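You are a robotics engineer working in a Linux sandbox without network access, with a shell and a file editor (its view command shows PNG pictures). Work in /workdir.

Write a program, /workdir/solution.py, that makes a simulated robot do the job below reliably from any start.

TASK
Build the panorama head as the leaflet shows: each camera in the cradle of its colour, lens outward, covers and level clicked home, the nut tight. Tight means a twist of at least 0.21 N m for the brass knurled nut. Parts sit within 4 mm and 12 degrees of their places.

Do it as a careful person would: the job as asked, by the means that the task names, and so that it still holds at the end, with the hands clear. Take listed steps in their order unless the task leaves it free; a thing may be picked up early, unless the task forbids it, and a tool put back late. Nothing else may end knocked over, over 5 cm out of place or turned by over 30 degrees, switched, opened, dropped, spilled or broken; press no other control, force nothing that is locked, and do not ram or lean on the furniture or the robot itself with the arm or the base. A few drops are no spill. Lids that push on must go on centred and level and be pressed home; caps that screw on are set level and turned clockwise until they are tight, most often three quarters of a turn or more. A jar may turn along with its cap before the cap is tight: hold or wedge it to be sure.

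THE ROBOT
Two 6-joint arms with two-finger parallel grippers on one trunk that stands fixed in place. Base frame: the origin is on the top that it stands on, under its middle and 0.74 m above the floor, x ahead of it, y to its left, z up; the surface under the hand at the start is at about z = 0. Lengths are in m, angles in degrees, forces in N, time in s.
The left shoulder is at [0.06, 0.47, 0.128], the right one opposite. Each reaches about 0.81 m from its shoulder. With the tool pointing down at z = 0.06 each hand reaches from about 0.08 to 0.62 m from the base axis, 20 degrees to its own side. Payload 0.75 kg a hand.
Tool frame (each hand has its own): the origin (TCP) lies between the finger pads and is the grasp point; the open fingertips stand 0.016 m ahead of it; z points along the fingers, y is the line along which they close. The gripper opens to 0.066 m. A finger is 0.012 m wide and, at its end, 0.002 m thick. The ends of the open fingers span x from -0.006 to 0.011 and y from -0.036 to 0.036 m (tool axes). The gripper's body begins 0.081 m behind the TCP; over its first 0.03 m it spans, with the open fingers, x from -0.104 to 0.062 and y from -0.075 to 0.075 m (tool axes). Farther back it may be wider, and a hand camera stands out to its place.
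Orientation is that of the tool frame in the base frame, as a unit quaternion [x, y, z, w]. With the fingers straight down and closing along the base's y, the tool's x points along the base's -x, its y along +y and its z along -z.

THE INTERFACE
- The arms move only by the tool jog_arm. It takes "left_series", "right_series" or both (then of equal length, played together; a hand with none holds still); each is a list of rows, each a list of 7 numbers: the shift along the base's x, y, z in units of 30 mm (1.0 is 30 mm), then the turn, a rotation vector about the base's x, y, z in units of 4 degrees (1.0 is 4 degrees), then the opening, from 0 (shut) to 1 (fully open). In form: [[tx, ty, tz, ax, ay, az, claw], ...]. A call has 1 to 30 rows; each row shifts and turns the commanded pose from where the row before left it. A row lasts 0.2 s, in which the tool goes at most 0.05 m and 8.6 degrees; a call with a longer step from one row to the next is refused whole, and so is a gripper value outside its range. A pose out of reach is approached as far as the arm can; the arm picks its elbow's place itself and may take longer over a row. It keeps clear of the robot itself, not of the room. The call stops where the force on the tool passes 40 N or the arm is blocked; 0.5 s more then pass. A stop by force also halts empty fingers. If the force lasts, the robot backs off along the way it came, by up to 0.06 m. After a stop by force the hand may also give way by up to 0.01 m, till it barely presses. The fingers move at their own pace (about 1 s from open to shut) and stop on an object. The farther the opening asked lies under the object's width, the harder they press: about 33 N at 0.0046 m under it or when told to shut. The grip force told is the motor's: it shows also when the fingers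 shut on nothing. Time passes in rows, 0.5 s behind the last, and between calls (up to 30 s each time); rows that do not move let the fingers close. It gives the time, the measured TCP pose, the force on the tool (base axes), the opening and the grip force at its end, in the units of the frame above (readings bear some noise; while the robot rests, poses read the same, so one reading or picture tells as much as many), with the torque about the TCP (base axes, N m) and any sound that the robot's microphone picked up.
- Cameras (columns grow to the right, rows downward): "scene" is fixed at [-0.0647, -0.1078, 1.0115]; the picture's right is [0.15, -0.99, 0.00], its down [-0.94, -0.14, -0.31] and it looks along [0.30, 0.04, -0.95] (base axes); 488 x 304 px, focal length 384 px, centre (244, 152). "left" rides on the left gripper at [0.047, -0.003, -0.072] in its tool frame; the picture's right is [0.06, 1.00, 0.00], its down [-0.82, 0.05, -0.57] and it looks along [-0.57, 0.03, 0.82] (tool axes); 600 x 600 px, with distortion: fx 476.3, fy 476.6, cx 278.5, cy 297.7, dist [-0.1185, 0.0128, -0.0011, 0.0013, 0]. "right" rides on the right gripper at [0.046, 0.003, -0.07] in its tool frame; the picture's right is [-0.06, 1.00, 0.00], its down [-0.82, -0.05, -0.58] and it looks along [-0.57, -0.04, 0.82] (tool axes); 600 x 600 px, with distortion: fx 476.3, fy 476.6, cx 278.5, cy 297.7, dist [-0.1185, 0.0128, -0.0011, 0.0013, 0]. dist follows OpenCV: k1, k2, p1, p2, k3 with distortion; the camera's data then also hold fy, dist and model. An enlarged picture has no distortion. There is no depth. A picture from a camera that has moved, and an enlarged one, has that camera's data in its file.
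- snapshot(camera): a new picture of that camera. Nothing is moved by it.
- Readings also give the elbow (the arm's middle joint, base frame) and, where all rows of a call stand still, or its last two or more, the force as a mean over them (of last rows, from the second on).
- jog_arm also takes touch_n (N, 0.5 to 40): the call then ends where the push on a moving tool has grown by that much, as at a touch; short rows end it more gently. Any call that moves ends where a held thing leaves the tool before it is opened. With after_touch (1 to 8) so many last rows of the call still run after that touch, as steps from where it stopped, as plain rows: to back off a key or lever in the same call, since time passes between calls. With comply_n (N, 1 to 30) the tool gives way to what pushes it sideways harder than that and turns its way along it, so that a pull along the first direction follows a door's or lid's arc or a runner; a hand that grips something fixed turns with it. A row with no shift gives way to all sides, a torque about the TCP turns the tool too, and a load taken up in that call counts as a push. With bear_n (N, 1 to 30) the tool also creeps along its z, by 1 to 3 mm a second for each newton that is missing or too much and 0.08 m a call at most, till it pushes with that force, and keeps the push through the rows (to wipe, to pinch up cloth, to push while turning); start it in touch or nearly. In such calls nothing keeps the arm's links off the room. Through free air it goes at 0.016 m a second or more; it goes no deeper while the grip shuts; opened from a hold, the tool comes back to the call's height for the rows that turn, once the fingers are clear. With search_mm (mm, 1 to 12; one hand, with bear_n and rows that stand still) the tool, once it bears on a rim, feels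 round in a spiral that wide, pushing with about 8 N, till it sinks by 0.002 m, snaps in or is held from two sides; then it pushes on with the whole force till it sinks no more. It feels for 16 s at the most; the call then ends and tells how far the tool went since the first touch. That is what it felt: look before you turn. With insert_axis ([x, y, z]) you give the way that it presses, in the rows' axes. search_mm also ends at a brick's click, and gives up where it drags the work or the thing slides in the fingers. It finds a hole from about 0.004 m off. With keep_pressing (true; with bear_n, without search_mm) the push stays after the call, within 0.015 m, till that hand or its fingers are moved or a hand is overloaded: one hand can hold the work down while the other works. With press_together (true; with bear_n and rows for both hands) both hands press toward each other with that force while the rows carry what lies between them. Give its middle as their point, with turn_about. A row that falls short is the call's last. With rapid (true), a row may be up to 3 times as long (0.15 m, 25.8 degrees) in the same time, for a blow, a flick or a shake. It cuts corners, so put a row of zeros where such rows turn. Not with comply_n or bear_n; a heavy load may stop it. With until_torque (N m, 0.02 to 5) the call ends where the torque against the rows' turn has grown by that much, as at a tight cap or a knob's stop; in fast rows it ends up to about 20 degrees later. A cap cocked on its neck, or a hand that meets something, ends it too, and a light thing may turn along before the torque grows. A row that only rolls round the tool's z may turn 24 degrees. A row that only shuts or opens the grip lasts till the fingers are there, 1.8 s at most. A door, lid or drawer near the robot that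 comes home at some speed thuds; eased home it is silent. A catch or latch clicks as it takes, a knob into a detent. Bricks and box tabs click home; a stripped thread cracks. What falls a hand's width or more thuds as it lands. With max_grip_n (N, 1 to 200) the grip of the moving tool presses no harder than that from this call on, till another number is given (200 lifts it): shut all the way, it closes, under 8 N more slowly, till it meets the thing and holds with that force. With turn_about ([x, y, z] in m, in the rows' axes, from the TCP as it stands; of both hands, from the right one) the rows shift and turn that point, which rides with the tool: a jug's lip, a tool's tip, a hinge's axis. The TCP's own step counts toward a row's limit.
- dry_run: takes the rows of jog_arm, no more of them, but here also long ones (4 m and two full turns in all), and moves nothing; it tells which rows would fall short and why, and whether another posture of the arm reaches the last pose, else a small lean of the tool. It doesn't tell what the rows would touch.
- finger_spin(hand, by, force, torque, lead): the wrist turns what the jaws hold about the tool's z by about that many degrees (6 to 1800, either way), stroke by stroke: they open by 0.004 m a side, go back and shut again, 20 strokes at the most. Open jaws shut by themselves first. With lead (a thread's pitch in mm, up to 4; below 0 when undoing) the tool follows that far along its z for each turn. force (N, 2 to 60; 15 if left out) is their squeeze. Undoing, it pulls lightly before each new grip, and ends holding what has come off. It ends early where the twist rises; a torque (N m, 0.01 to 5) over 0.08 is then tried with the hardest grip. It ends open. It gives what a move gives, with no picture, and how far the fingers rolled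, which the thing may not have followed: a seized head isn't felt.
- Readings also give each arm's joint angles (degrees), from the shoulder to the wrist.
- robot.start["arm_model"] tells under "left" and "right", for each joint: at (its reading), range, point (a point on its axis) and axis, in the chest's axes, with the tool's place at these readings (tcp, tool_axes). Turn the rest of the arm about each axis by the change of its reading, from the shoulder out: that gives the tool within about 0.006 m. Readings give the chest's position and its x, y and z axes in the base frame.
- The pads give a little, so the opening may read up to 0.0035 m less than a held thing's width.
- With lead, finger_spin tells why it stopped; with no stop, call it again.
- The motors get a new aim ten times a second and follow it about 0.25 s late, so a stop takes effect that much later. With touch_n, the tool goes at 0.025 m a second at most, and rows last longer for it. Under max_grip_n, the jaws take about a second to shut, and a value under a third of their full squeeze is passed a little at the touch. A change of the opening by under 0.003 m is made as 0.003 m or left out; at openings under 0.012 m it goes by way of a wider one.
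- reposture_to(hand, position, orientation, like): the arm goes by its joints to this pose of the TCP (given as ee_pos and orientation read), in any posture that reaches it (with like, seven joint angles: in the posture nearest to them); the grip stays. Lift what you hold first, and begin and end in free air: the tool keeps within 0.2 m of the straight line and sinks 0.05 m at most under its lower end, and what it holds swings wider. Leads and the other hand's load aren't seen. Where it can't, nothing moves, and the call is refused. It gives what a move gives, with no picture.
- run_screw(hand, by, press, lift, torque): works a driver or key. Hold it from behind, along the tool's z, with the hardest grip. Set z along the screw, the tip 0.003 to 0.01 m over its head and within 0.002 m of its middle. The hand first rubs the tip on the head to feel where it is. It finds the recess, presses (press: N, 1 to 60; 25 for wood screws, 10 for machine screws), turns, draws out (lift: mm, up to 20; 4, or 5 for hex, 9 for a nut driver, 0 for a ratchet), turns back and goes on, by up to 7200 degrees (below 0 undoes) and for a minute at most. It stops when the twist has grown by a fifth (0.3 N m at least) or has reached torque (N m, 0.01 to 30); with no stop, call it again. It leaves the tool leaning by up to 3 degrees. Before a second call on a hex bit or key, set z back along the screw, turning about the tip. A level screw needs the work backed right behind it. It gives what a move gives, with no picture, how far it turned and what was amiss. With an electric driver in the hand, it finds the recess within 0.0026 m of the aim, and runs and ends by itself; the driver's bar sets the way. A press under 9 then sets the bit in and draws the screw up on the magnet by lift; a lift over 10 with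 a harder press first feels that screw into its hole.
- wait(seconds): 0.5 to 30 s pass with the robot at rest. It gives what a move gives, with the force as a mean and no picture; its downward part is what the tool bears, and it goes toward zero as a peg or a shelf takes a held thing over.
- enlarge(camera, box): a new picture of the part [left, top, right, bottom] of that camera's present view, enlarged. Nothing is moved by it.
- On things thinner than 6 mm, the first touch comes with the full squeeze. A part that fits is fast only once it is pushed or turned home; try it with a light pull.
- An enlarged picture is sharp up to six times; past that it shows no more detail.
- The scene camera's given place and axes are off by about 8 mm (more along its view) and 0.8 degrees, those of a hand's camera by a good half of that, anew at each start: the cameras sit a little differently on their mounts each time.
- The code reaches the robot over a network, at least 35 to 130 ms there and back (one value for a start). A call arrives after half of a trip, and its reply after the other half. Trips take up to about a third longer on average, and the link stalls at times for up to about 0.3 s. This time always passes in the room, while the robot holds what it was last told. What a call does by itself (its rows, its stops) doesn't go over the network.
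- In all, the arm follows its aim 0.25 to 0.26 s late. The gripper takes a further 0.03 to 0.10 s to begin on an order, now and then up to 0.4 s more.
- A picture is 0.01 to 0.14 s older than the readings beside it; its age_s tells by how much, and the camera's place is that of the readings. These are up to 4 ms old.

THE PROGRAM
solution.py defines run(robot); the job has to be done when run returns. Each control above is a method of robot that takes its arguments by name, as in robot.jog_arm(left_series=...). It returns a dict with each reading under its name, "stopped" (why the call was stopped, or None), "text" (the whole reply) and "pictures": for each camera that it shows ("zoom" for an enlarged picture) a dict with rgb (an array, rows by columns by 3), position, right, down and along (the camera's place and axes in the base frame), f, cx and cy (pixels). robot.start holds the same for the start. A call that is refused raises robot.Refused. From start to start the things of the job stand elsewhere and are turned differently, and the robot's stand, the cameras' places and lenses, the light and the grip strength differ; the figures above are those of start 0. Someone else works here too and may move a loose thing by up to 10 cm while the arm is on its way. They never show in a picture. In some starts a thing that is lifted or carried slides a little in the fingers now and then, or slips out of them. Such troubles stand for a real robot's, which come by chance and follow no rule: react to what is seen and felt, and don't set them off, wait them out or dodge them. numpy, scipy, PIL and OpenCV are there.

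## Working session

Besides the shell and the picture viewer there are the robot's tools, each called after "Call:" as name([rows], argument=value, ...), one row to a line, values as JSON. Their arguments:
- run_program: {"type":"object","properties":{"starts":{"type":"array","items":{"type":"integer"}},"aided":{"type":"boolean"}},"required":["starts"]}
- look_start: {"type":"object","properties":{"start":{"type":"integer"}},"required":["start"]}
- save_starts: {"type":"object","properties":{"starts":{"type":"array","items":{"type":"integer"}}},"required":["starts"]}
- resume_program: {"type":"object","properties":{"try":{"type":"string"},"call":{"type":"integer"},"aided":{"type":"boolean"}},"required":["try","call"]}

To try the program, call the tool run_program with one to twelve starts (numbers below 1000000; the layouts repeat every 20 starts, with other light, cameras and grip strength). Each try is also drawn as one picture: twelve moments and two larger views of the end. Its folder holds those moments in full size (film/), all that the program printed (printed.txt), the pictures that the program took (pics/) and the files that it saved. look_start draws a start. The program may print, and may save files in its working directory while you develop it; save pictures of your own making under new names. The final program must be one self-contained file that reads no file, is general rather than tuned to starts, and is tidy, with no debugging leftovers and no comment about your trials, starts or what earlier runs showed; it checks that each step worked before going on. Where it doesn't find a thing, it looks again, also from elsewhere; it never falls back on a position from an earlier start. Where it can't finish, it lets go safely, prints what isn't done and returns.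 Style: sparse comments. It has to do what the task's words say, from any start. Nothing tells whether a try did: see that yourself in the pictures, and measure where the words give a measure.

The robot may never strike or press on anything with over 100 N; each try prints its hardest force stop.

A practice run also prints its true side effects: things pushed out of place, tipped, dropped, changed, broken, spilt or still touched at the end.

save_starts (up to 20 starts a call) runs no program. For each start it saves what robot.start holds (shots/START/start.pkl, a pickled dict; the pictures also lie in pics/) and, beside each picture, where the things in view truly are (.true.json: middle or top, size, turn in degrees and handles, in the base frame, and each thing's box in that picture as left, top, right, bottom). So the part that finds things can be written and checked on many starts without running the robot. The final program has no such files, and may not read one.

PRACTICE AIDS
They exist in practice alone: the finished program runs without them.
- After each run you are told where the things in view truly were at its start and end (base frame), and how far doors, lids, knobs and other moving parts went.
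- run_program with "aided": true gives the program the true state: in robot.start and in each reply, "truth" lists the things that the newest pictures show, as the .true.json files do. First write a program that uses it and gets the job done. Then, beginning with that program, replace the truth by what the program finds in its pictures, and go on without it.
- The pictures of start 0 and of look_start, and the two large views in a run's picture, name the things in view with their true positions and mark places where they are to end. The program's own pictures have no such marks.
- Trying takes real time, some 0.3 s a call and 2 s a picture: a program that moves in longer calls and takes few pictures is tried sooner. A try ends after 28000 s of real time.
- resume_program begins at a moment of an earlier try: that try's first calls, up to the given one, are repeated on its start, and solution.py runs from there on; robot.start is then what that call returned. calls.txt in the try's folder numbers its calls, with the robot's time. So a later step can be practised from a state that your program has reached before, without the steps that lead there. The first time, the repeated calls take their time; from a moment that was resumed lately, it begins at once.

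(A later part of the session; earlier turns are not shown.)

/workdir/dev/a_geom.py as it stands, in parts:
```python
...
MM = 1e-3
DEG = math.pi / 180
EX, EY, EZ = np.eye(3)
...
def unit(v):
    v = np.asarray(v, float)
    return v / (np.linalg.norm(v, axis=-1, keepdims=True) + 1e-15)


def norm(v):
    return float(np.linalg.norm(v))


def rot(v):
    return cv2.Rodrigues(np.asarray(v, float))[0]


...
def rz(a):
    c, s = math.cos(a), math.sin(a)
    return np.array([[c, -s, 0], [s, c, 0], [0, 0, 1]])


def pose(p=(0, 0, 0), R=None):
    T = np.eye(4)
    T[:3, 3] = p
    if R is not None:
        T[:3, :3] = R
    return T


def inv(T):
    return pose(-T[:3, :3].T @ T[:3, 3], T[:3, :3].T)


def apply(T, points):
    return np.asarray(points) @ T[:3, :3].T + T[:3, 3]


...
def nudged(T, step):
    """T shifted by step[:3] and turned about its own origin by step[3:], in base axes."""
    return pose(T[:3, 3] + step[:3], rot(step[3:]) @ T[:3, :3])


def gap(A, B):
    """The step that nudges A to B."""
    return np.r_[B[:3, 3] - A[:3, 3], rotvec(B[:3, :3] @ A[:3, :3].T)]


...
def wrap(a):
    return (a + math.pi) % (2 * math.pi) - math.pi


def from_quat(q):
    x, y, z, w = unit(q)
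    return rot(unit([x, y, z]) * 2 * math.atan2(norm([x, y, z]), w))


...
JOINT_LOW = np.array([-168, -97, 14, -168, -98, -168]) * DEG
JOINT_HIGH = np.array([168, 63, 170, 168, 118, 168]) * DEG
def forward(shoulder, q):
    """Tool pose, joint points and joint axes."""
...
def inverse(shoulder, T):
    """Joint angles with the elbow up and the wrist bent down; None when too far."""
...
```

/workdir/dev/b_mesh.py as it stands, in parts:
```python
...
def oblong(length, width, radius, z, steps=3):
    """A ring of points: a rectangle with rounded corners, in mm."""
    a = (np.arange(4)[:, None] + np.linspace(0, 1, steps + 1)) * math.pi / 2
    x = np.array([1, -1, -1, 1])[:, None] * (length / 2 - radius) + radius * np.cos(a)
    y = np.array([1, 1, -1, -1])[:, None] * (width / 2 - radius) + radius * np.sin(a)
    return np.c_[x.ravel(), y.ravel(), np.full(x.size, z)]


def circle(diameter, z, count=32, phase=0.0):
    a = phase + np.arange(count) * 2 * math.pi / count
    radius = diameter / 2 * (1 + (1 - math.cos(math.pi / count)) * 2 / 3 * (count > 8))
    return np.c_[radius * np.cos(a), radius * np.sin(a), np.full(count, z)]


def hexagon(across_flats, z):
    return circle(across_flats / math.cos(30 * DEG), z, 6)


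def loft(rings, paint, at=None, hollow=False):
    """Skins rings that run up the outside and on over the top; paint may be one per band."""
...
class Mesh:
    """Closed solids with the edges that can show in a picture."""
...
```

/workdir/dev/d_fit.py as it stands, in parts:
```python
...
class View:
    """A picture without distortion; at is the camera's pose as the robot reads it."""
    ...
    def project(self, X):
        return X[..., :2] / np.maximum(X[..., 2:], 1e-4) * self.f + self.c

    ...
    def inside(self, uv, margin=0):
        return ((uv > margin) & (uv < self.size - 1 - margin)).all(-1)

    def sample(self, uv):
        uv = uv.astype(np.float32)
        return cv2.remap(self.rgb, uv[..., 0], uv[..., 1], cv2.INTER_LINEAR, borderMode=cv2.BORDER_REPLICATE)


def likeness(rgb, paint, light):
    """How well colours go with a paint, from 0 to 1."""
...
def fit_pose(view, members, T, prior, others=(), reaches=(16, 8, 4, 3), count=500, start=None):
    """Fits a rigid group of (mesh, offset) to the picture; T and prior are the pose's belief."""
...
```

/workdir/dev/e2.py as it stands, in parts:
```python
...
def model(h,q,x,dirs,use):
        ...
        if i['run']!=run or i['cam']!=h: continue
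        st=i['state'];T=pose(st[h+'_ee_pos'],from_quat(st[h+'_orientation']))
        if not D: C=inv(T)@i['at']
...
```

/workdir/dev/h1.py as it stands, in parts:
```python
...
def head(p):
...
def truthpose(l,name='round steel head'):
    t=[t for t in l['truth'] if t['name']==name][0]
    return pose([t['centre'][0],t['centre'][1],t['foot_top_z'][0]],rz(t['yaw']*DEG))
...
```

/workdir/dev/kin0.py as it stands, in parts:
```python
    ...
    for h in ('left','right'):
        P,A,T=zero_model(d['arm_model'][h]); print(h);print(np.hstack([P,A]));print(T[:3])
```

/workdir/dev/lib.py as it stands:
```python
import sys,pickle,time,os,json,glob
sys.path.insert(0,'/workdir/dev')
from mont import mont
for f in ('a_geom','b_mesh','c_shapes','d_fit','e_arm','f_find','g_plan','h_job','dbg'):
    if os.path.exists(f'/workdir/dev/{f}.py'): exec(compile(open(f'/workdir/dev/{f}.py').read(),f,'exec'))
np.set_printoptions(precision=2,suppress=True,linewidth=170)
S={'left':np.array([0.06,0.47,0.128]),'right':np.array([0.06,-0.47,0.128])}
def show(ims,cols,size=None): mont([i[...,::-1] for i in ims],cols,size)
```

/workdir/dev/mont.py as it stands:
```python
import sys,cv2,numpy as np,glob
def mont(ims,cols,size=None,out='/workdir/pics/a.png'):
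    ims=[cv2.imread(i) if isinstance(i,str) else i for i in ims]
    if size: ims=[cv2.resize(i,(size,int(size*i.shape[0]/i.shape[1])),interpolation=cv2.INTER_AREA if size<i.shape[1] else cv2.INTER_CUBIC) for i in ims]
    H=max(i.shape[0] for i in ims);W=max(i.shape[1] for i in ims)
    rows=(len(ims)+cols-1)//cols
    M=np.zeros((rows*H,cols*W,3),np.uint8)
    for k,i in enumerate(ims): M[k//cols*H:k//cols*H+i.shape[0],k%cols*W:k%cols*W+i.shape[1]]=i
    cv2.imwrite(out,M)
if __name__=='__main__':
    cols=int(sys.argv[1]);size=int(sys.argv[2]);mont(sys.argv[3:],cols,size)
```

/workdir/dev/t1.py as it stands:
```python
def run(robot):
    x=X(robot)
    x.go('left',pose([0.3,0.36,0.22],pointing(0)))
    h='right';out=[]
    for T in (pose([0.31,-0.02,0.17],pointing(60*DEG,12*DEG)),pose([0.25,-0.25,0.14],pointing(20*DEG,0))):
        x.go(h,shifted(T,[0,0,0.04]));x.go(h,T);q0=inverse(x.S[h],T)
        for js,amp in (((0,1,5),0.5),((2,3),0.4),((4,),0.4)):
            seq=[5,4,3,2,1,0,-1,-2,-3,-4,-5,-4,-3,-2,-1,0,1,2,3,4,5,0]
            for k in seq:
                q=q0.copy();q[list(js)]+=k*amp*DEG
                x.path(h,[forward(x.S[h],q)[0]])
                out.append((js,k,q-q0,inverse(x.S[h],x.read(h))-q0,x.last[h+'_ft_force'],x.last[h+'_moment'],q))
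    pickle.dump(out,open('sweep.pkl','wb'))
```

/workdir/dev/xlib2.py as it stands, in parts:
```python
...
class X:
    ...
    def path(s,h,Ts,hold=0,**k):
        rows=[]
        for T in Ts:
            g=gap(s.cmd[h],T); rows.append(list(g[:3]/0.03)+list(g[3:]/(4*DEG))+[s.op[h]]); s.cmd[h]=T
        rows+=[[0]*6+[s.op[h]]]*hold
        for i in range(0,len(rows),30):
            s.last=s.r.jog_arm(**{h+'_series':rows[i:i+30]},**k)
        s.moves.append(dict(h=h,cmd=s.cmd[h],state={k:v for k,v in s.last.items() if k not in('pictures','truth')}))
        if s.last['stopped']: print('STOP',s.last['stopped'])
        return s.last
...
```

```bash
cd /workdir
cat > dev/c_shapes.py <<'EOF'


# ------------------------------------------------------------------ shapes

DECK = 12 * MM
CRADLE_TOP = 25 * MM
POST_TOP = 104 * MM
CRADLES = {colour: pose(R=rz(k * 120 * DEG)) @ pose([0, -52 * MM, DECK])
           for k, colour in enumerate(("red", "green", "blue"))}
SOCKET = pose(rz(-30 * DEG) @ [66 * MM, 0, DECK])


def head_mesh():
    turned = pose(R=rz(30 * DEG))
    solids = [loft([circle(174, 0.3, 72), circle(174, 12, 72)], "steel"),
              loft([hexagon(13, 12), hexagon(13, 83.8), hexagon(8, 87)], "steel", turned),
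              loft([circle(7.8, 87, 16), circle(7.8, 101, 16), circle(5, 102.5, 16)], "steel")]
    for colour, at in CRADLES.items():
        solids.append(loft([oblong(67, 35, 3.2, 0), oblong(67, 35, 3.2, 12.3), oblong(65.8, 33.8, 2.6, 12.9),
                            oblong(62.5, 30.5, 2.9, 12.9), oblong(59.6, 27.6, 1.4, 11.45),
                            oblong(59.6, 27.6, 1.4, 0)], colour, at, hollow=True))
    bore = [circle(d, z, 24, 7.5 * DEG) for d, z in ((25.2, 7), (23.2, 6), (23.2, 0))]
    solids.append(loft([oblong(31, 31, 6, 0, 5), oblong(31, 31, 6, 6.4, 5), oblong(29.8, 29.8, 5.4, 7, 5)] + bore,
                       "black", SOCKET, hollow=True))
    return Mesh(*solids)


HEAD = head_mesh()
EOF
cat > dev/e_arm.py <<'EOF'


# -------------------------------------------------------------------- arms

OPENING = 0.066
WHOLE = (0, 0, 600, 600)


class Setback(Exception):
    """A step did not work."""


class Calibration:
    """Where a hand truly is: joint zeros, sag, the stand of the arm and the camera's mount."""

    SPREAD = np.r_[np.array([2, 1.5, 1.5, 3, 2, 3]) * DEG, np.array([0.1, 0.3, 0.4, 0.4]) * DEG,
                   [4 * MM] * 3, [0.5 * DEG] * 2, [4.5 * MM] * 3, [0.5 * DEG] * 3]

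    def __init__(self, shoulder, mount):
        self.shoulder, self.drawn_mount = shoulder, mount
        self.values = np.zeros(len(self.SPREAD))

    def weights(self, q):
        T, points, axes = forward(self.shoulder, q)
        loads = (((points[1] + points[2]) / 2, 7.8), (0.4 * points[2] + 0.6 * points[3], 7.4),
                 (points[3] + 0.085 * T[:3, 2], 8.3))
        return np.array([sum(load * (axes[j, 1] * (c[0] - points[j, 0]) - axes[j, 0] * (c[1] - points[j, 1]))
                             for c, load in loads[min(j - 1, 2):]) for j in range(1, 5)])

    def bend(self, q):
        return self.values[:6] + np.r_[0, self.values[6:10] * self.weights(q), 0]

    @property
    def stand(self):
        return pose(self.shoulder + self.values[10:13], rot(np.r_[self.values[13:15], 0])) @ pose(-self.shoulder)

    @property
    def mount(self):
        return pose(self.values[15:18], rot(self.values[18:21])) @ self.drawn_mount

    def tool(self, q):
        return self.stand @ forward(self.shoulder, q + self.bend(q))[0]

    def joints(self, T):
        true = inverse(self.shoulder, inv(self.stand) @ T)
        if true is None:
            return None
        q = true - self.bend(true - self.values[:6])
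        q[5] = wrap(q[5])
        return q

    def slopes(self, q, point):
        """How the camera's frame shifts at a point and turns, per value, in base axes."""
        T, points, axes = forward(self.shoulder, q + self.bend(q))
        turns = np.vstack([axes, axes[1:5] * self.weights(q)[:, None], np.zeros((3, 3)), [EX, EY],
                           np.zeros((3, 3)), T[:3, :3].T])
        centres = np.vstack([points, points[1:5], [self.shoulder] * 5, [T[:3, 3]] * 6])
        shifts = np.cross(turns, point - centres)
        shifts[10:13], shifts[15:18] = np.eye(3), T[:3, :3].T
        return np.hstack([shifts, turns]).T


class Arm:
    """Moves one arm in true coordinates, taking up the friction band of its joints."""

    def __init__(self, robot, name):
        self.robot, self.name = robot, name
        self.side = 1 if name == "left" else -1
        start = robot.start
        self.shoulder = np.array(start["arm_model"][name]["point"][1]) + start["chest position"]
        self.take(start)
        self.lens = start["pictures"][name]
        self.model = Calibration(self.shoulder, inv(self.read) @ View(self.lens).at)
        self.gains = np.ones(3)
        self.play = np.zeros(6)
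        self.claw = 1.0

    def take(self, reply):
        self.reply = reply
        self.read = pose(reply[self.name + "_ee_pos"], from_quat(reply[self.name + "_orientation"]))
        q = inverse(self.shoulder, self.read)
        if q is None:
            q = np.radians(np.delete(reply[self.name + "_joint angles"], 2))
            q[[0, 3, 5]] *= -self.side
        self.q = q
        self.opening = reply[self.name + "_opening"]
        self.force = np.array(reply[self.name + "_ft_force"])

    @property
    def T(self):
        return self.model.tool(self.q)

    def solve(self, T, least_bend=24 * DEG):
        q = self.model.joints(T)
        if q is None or (q < JOINT_LOW).any() or (q > JOINT_HIGH).any() or q[2] < least_bend or q[4] < 12 * DEG:
            return None
        return q

    def band(self, q):
        reach = norm(forward(self.shoulder, q)[1][3, :2] - self.shoulder[:2])
        return np.array([0.14, 0.4 + 1.65 * reach, 0.45, 0.17, 0.27, 0.15]) * DEG

    def jog(self, rows, **options):
        self.take(self.robot.jog_arm(**{self.name + "_series": rows}, **options))
        return self.reply

    def row(self, step):
        return [*map(float, step[:3] / 0.03), *map(float, step[3:] / (4 * DEG)), self.claw]

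    def follow(self, path, rest=0, **options):
        """Goes through joint angles, a row for each; tells why it was stopped, if it was."""
        q, play = self.q, self.play
        aims = [q + play]
        for goal in path:
            band = self.band(goal)
            play = np.clip(play + (goal - q) * band / (0.06 * DEG), -band, band)
            q = goal
            step = gap(forward(self.shoulder, aims[-1])[0], forward(self.shoulder, q + play)[0])
            parts = int(max(norm(step[:3]) / 0.046, norm(step[3:]) / (8 * DEG))) + 1
            aims += list(np.linspace(aims[-1], q + play, parts + 1)[1:])
        poses = [forward(self.shoulder, aim)[0] for aim in aims]
        rows = [self.row(gap(a, b)) for a, b in zip(poses, poses[1:])] + [self.row(np.zeros(6))] * rest
        for first in range(0, len(rows), 30):
            stopped = self.jog(rows[first:first + 30], **options)["stopped"]
            if stopped:
                self.play = np.zeros(6)
                return stopped
        band = self.band(self.q)
        self.play = np.clip(aims[-1] - self.q, -band, band)
        return None

    def sweep(self, goal, pace=0.04):
        """Joint angles for an eased move straight through joint space."""
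        step = gap(forward(self.shoulder, self.q)[0], forward(self.shoulder, goal)[0])
        rows = int(1.3 * max(norm(step[:3]) / pace, np.abs(goal - self.q).max() / (pace * 200 * DEG))) + 2
        t = np.arange(1, rows + 1) / rows
        return self.q + np.outer(t - 0.6 * np.sin(2 * math.pi * t) / (2 * math.pi), goal - self.q)

    def line(self, goal, pace=0.015, **options):
        start = self.T
        step = gap(start, goal)
        rows = int(max(norm(step[:3]) / pace, norm(step[3:]) / (pace * 300 * DEG))) + 1
        path = [self.model.joints(nudged(start, step * (k + 1) / rows)) for k in range(rows)]
        if any(q is None for q in path):
            raise Setback("a pose is out of reach")
        path = np.array(path)
        path[:, 5] = self.q[5] + wrap(path[:, 5] - self.q[5])
        return self.follow(path, **options)

    def correct(self, goal, point, gain=1.0, loose=1.0):
        """One small move that brings a point of the tool toward its goal, sparing the sticky joints."""
        T = self.T
        error = np.r_[apply(goal, point) - apply(T, point), gap(T, goal)[3:]]
        _, points, axes = forward(self.shoulder, self.q)
        J = np.hstack([np.cross(axes, apply(T, point) - points), axes]).T
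        scale = 1 / np.array([0.25 * MM, 0.25 * MM, 0.7 * MM * loose, 0.35 * DEG, 0.35 * DEG, 0.3 * DEG])
        J = J * scale[:, None]
        cost = 1 / (np.array([2, 0.6, 1, 1.5, 1.5, 2]) * DEG) ** 2
        dq = np.linalg.solve(J.T @ J + np.diag(cost), J.T @ (error * scale))
        still = (np.abs(dq) < np.array([0, 0.1, 0.08, 0.05, 0.05, 0.1]) * DEG)
        dq = np.linalg.solve(J.T @ J + np.diag(cost + 1e12 * still), J.T @ (error * scale))
        return self.follow([self.q + gain * dq])

    def settle(self, goal, point=np.zeros(3), within=0.5 * MM, height=1.0 * MM, angle=0.7 * DEG, tries=8):
        """Repeats small moves until a point of the tool is at its goal."""
        for attempt in range(tries + 1):
            off, turn = apply(self.T, point) - apply(goal, point), gap(goal, self.T)[3:]
            if norm(off[:2]) < within and abs(off[2]) < height and norm(turn) < angle:
                return True
            if attempt == tries or self.correct(goal, point, 1.0 if attempt == 0 else 0.7):
                break
        return False

    def grip(self, width, force=None):
        self.claw = float(np.clip(width / OPENING, 0, 1))
        self.jog([self.row(np.zeros(6))] * 2, **({} if force is None else {"max_grip_n": force}))

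    def pixels(self, points):
        """Where points show in the camera's plain picture, lens distortion included."""
        X = apply(inv(self.T @ self.model.mount), points)
        xy = np.clip(X[:, :2] / np.maximum(X[:, 2:], 1e-3), -0.9, 0.9)
        r2 = (xy ** 2).sum(1, keepdims=True)
        k = self.lens.get("dist", (0, 0))
        return xy * (1 + k[0] * r2 + k[1] * r2 ** 2) * self.lens["f"] + [self.lens["cx"], self.lens["cy"]]

    def look(self, points=None, margin=25, least=150):
        """An undistorted picture, enlarged round the points; its pose is the calibrated one."""
        box = WHOLE
        if points is not None:
            uv = self.pixels(points)
            low, high = np.clip(uv.min(0) - margin, 0, 600), np.clip(uv.max(0) + margin, 0, 600)
            size = min(600, max(least, *(high - low)))
            corner = np.clip((low + high - size) / 2, 0, 600 - size)
            box = (*corner, *(corner + size))
        reply = self.robot.enlarge(camera=self.name, box=[int(round(v)) for v in box])
        view = View(reply["pictures"]["zoom"], self.gains)
        q = inverse(self.shoulder, view.at @ inv(self.model.drawn_mount))
        if q is not None:
            self.q = q
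        view.q, view.tool, view.opening = self.q, self.T, self.opening
        view.at = view.tool @ self.model.mount
        return view


def viewpoint(target, distance, R, offset=0.3):
    """The tool pose, turned as R, from which the camera has the target clear of the fingers."""
    ray = unit([-offset, 0, 1])
    return pose(target - R @ (np.array([0.0465, 0, -0.071]) + ray * distance), R)


def turned_by(R):
    out = np.zeros((6, 6))
    out[:3, :3] = out[3:, 3:] = R[:3, :3]
    return out


def spread(shift, turn):
    """A pose's covariance from standard deviations, one or three for each of shift and turn."""
    return np.diag(np.r_[np.ones(3) * shift, np.ones(3) * turn] ** 2)


class Survey:
    """Fits the head's place and both arms' calibrations to sightings of the head."""

    def __init__(self, arms, head):
        self.arms, self.head, self.sightings = arms, head, []
        self.size = len(Calibration.SPREAD)
        self.prior = np.r_[[0.05, 0.05, 20 * DEG], Calibration.SPREAD, Calibration.SPREAD] ** -2
        self.covariance = np.diag(1 / self.prior)

    def expect(self, arm, q):
        """The head's pose in the camera's frame, and its slopes by all unknowns."""
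        camera = arm.model.tool(q) @ arm.model.mount
        J = np.zeros((6, len(self.prior)))
        J[[0, 1, 5], [0, 1, 2]] = 1
        first = 3 + self.arms.index(arm) * self.size
        J[:, first:first + self.size] = -arm.model.slopes(q, self.head[:3, 3])
        return inv(camera) @ self.head, turned_by(camera).T @ J

    def add(self, arm, q, fit):
        self.sightings.append((arm, q, fit))
        noise = spread(0.2 * MM, 0.06 * DEG)
        for _ in range(3):
            values = np.r_[0, 0, 0, self.arms[0].model.values, self.arms[1].model.values]
            H, pull = np.diag(self.prior), -self.prior * values
            for owner, angles, seen in self.sightings:
                T, J = self.expect(owner, angles)
                soften = np.linalg.inv(np.eye(6) + seen.information @ noise)
                W, miss = soften @ seen.information, gap(T, seen.T)
                trust = 1.0 if len(self.sightings) < 4 or seen is fit else 1 / (1 + miss @ W @ miss / 40)
                H += trust * J.T @ W @ J
                pull += trust * J.T @ (W @ miss + soften @ seen.pull)
            self.covariance = np.linalg.inv(H)
            step = self.covariance @ pull
            self.head = nudged(self.head, np.r_[step[:2], 0, 0, 0, step[2]])
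            for k, owner in enumerate(self.arms):
                owner.model.values = owner.model.values + step[3 + k * self.size:3 + (k + 1) * self.size]
EOF
cat > dev/f_find.py <<'EOF'


# --------------------------------------------------------------- searching

def plan_grid(x_range, y_range, z, step):
    x, y = np.meshgrid(np.arange(*x_range, step), np.arange(*y_range, step), indexing="ij")
    return np.dstack([x, y, np.full_like(x, z)])


def resample(view, points):
    """The picture's colours at points of the room, and which of these it shows."""
    X = apply(inv(view.at), points)
    uv = view.project(X)
    return view.sample(uv), view.inside(uv, 1) & (X[..., 2] > 0.01)


def find_head(view):
    """The likeliest pose of the head in a picture, by the three coloured frames, and its score."""
    step = 2.5 * MM
    grid = plan_grid((0.05, 0.62), (-0.3, 0.3), 0.02, step)
    rgb, shown = resample(view, grid)
    maps = {colour: cv2.dilate((likeness(rgb, colour, view.light) * shown).astype(np.float32), np.ones((3, 3)))
            for colour in CRADLES}
    best = (-1.0, None)
    for yaw in np.arange(0, 360, 6) * DEG:
        scores = []
        for colour, at in CRADLES.items():
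            rim, hole = np.zeros((2, 71, 71), np.float32)
            for image, ring, width in ((rim, oblong(63, 31, 2, 0), 1), (hole, oblong(44, 8, 2, 0), -1)):
                corners = apply(pose(R=rz(yaw)) @ at, ring * MM)[:, 1::-1] / step + 35
                cv2.drawContours(image, [np.round(corners).astype(np.int32)], 0, 1.0, width)
            scores.append(cv2.filter2D(maps[colour], -1, rim / rim.sum() - 0.5 * hole / hole.sum()))
        total = np.mean(scores, 0) * 0.6 + np.min(scores, 0) * 0.4
        i, j = np.unravel_index(total.argmax(), total.shape)
        if total[i, j] > best[0]:
            best = (float(total[i, j]), pose([*grid[i, j, :2], 0], rz(yaw)))
    return best[1], best[0]
EOF
sed -i "s/for f in ('a_geom','b_mesh','c_shapes','d_fit','dbg'):/for f in ('a_geom','b_mesh','c_shapes','d_fit','e_arm','f_find','g_plan','h_job','dbg'):/" dev/lib.py
cat > dev/c1.py <<'EOF'
from lib import *
from h1 import truthpose
class FakeRobot:
    def __init__(s,st): s.start=st
def arms_for(s):
    r=FakeRobot(pickle.load(open(f'shots/{s}/start.pkl','rb')));return [Arm(r,'left'),Arm(r,'right')]
if __name__=='__main__':
  for s in (10,1):
    arms=arms_for(s);L=pickle.load(open(f'runs/005_start{s}/log.pkl','rb'))[2:];sv=None;TH=truthpose(L[0])
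    for n,l in enumerate(L):
        arm=arms[l['cam']=='right'];v=View(l['pic']);q=inverse(arm.shoulder,v.at@inv(arm.model.drawn_mount));v.at=arm.model.tool(q)@arm.model.mount
        k=n%26
        if k<3:
            t=time.time();H,sc=find_head(v);print('find %.2f %.1fs'%(sc,time.time()-t),end=' ')
            if sv is None: sv=Survey(arms,H)
        T,J=sv.expect(arm,q);cov=J@sv.covariance@J.T
        f=fit_pose(v,[(HEAD,np.eye(4))],T if k>=3 else inv(v.at)@H,np.linalg.inv(spread(.02,5*DEG)),reaches=(30,16,8,4,3),count=700)
        g=gap(T,f.T)
        if k<12 or k>23: print(k,'found %.2f'%f.found,g[:3]/MM,g[3:]/DEG,'sd',np.sqrt(np.diag(cov))[:3]/MM)
        if f.found>0.7 and k<8: sv.add(arm,q,f)
    print(gap(TH,sv.head)/[MM,MM,MM,DEG,DEG,DEG])
    for a in arms: print(a.model.values[15:18]/MM,np.sqrt(np.diag(sv.covariance))[18:21]/MM)
    break
EOF
python3 dev/c1.py
```

```text
find 0.55 0.5s 0 found 0.95 [  2.62  11.54 -31.96] [-2.57 -1.14  0.34] sd [54.5  35.79 50.26]
find 0.78 0.5s 1 found 0.96 [11.09 -7.33 -3.59] [ 1.28  1.32 -0.29] sd [13.53 11.43  9.24]
find 0.68 0.5s 2 found 0.98 [ 0.51 -0.27 -0.02] [-0.04  0.13  0.14] sd [2.61 1.65 3.1 ]
3 found 0.94 [-0.34  0.16 -0.47] [0.04 0.06 0.04] sd [0.64 0.65 0.73]
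4 found 0.94 [ 0.24  0.1  -0.04] [-0.06  0.04  0.05] sd [0.43 0.26 0.33]
5 found 0.93 [-1.43  1.15 -0.55] [-0.19  0.17  0.01] sd [1.11 0.63 0.45]
6 found 0.93 [ 0.44  0.75 -0.52] [-0.11 -0.02 -0.11] sd [0.55 0.37 0.48]
7 found 0.94 [ 0.16 -0.17  0.04] [-0.13  0.18  0.09] sd [0.24 0.21 0.26]
8 found 0.95 [-0.72 -0.07 -0.33] [ 0.15 -0.11 -0.05] sd [0.17 0.17 0.21]
9 found 0.98 [-0.13 -0.28  0.15] [-0.12  0.12  0.13] sd [0.19 0.26 0.25]
10 found 0.95 [-0.23 -0.27 -0.23] [0.01 0.05 0.07] sd [0.2  0.35 0.27]
11 found 0.92 [-0.28 -0.07 -0.17] [-0.07  0.07  0.1 ] sd [0.22 0.2  0.2 ]
24 found 0.97 [-0.05 -0.64  0.09] [-0.06  0.14  0.08] sd [0.15 0.22 0.22]
25 found 0.92 [ 0.14  0.34 -0.15] [0.   0.06 0.03] sd [0.14 0.13 0.17]
find 0.93 0.5s 0 found 0.96 [10.19  4.33 -2.57] [0.09 0.92 1.76] sd [27.66 29.41 16.62]
find 1.00 0.4s 1 found 0.95 [ 6.88  1.12 -0.11] [0.25 1.78 0.12] sd [3.25 2.67 2.98]
find 1.00 0.4s 2 found 0.94 [-2.02 -3.76 -0.83] [ 0.14  0.05 -0.09] sd [2.93 3.92 0.95]
3 found 0.92 [-2.69 -0.39 -0.63] [ 0.25 -0.19 -0.22] sd [2.14 0.68 0.6 ]
4 found 0.96 [ 0.2  -0.36 -0.97] [ 0.15  0.03 -0.13] sd [0.57 0.68 0.64]
5 found 0.93 [-0.03  0.19 -0.18] [-0.25  0.09  0.13] sd [0.35 0.35 0.35]
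6 found 0.96 [ 0.94 -0.4  -0.01] [0.12 0.22 0.13] sd [0.88 0.97 0.56]
7 found 0.94 [-0.17  0.21  0.19] [-0.07 -0.01 -0.05] sd [0.17 0.18 0.18]
8 found 0.95 [0.1  0.19 0.11] [-0.15 -0.04 -0.03] sd [0.19 0.2  0.23]
9 found 0.91 [-0.38  0.13  0.68] [-0.05  0.01 -0.03] sd [0.29 0.26 0.26]
10 found 0.92 [ 0.15 -0.03  0.14] [ 0.02  0.03 -0.  ] sd [0.13 0.15 0.19]
11 found 0.98 [-0.04  0.18  0.05] [-0.04  0.2   0.08] sd [0.17 0.17 0.19]
24 found 0.96 [ 0.02 -0.01 -0.36] [-0.03 -0.05 -0.  ] sd [0.45 0.39 0.35]
25 found 0.97 [-0.06  0.06 -0.01] [0.06 0.09 0.03] sd [0.26 0.27 0.25]
[-4.47 -2.52  0.    0.    0.   -0.1 ]
[-4.34 -2.26  4.05] [0.3  0.33 0.96]
[-2.3  -4.93  4.63] [0.3  0.33 0.96]
```

```bash
cd /workdir; ls -la . dev runs; wc -l dev/*.py
```

```text
.:
total 72
drwxr-xr-x  7 agent agent  4096 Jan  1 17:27 .
drwxr-xr-x 22 root  root   4096 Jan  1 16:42 ..
-rw-r--r--  1 agent agent 31230 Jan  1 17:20 all_truth.txt
drwxr-xr-x  2 agent agent  4096 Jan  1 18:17 dev
drwxr-xr-x  2 agent agent  4096 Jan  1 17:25 pics
drwxr-xr-x 12 agent agent  4096 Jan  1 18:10 runs
drwxr-xr-x 22 agent agent  4096 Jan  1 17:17 shots
-rw-r--r--  1 agent agent  6784 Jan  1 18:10 solution.py
drwxr-xr-x  3 agent agent  4096 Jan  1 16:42 start0

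dev:
total 110456
drwxr-xr-x 2 agent agent      4096 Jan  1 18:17 .
drwxr-xr-x 7 agent agent      4096 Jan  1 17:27 ..
-rw-r--r-- 1 agent agent      3816 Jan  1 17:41 a_geom.py
-rw-r--r-- 1 agent agent       845 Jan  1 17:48 an1.py
-rw-r--r-- 1 agent agent       512 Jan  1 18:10 an2.py
-rw-r--r-- 1 agent agent      3258 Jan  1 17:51 b_mesh.py
-rw-r--r-- 1 agent agent      1230 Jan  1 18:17 c1.py
-rw-r--r-- 1 agent agent      1262 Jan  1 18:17 c_shapes.py
-rw-r--r-- 1 agent agent     10029 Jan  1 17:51 d_fit.py
-rw-r--r-- 1 agent agent       618 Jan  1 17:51 dbg.py
-rw-r--r-- 1 agent agent       526 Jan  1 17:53 e1.py
-rw-r--r-- 1 agent agent      2065 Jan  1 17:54 e2.py
-rw-r--r-- 1 agent agent     11757 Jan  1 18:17 e_arm.py
-rw-r--r-- 1 agent agent      1734 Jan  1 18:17 f_find.py
-rw-r--r-- 1 agent agent      2865 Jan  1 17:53 h1.py
-rw-r--r-- 1 agent agent       595 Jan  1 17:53 h2.py
-rw-r--r-- 1 agent agent       856 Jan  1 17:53 h3.py
-rw-r--r-- 1 agent agent      8838 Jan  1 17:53 headP.pkl
-rw-r--r-- 1 agent agent    185947 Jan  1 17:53 headP2.pkl
-rw-r--r-- 1 agent agent 112784417 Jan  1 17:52 headfits.pkl
-rw-r--r-- 1 agent agent       810 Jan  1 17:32 kin0.py
-rw-r--r-- 1 agent agent        40 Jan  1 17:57 last.sh
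-rw-r--r-- 1 agent agent       498 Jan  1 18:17 lib.py
-rw-r--r-- 1 agent agent       670 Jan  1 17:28 mont.py
-rw-r--r-- 1 agent agent      2138 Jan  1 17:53 shapefit.py
-rw-r--r-- 1 agent agent       695 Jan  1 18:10 t1.py
-rw-r--r-- 1 agent agent      1843 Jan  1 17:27 xlib.py
-rw-r--r-- 1 agent agent      2273 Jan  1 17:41 xlib2.py

runs:
total 48
drwxr-xr-x 12 agent agent 4096 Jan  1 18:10 .
drwxr-xr-x  7 agent agent 4096 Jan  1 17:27 ..
drwxr-xr-x  4 agent agent 4096 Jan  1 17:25 002_start4
drwxr-xr-x  4 agent agent 4096 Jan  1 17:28 003_start10
drwxr-xr-x  4 agent agent 4096 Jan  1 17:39 004_start10
drwxr-xr-x  4 agent agent 4096 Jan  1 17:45 005_start1
drwxr-xr-x  4 agent agent 4096 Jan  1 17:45 005_start10
drwxr-xr-x  4 agent agent 4096 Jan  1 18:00 006_start10
drwxr-xr-x  4 agent agent 4096 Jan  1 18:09 007_start10
drwxr-xr-x  4 agent agent 4096 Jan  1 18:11 008_start13
drwxr-xr-x  4 agent agent 4096 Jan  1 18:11 008_start3
drwxr-xr-x  4 agent agent 4096 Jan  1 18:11 008_start6
  141 dev/a_geom.py
   18 dev/an1.py
   12 dev/an2.py
   68 dev/b_mesh.py
   23 dev/c1.py
   28 dev/c_shapes.py
  204 dev/d_fit.py
   10 dev/dbg.py
   11 dev/e1.py
   42 dev/e2.py
  257 dev/e_arm.py
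   37 dev/f_find.py
   46 dev/h1.py
   10 dev/h2.py
   11 dev/h3.py
   18 dev/kin0.py
    8 dev/lib.py
   11 dev/mont.py
   34 dev/shapefit.py
   13 dev/t1.py
   31 dev/xlib.py
   41 dev/xlib2.py
 1074 total
```

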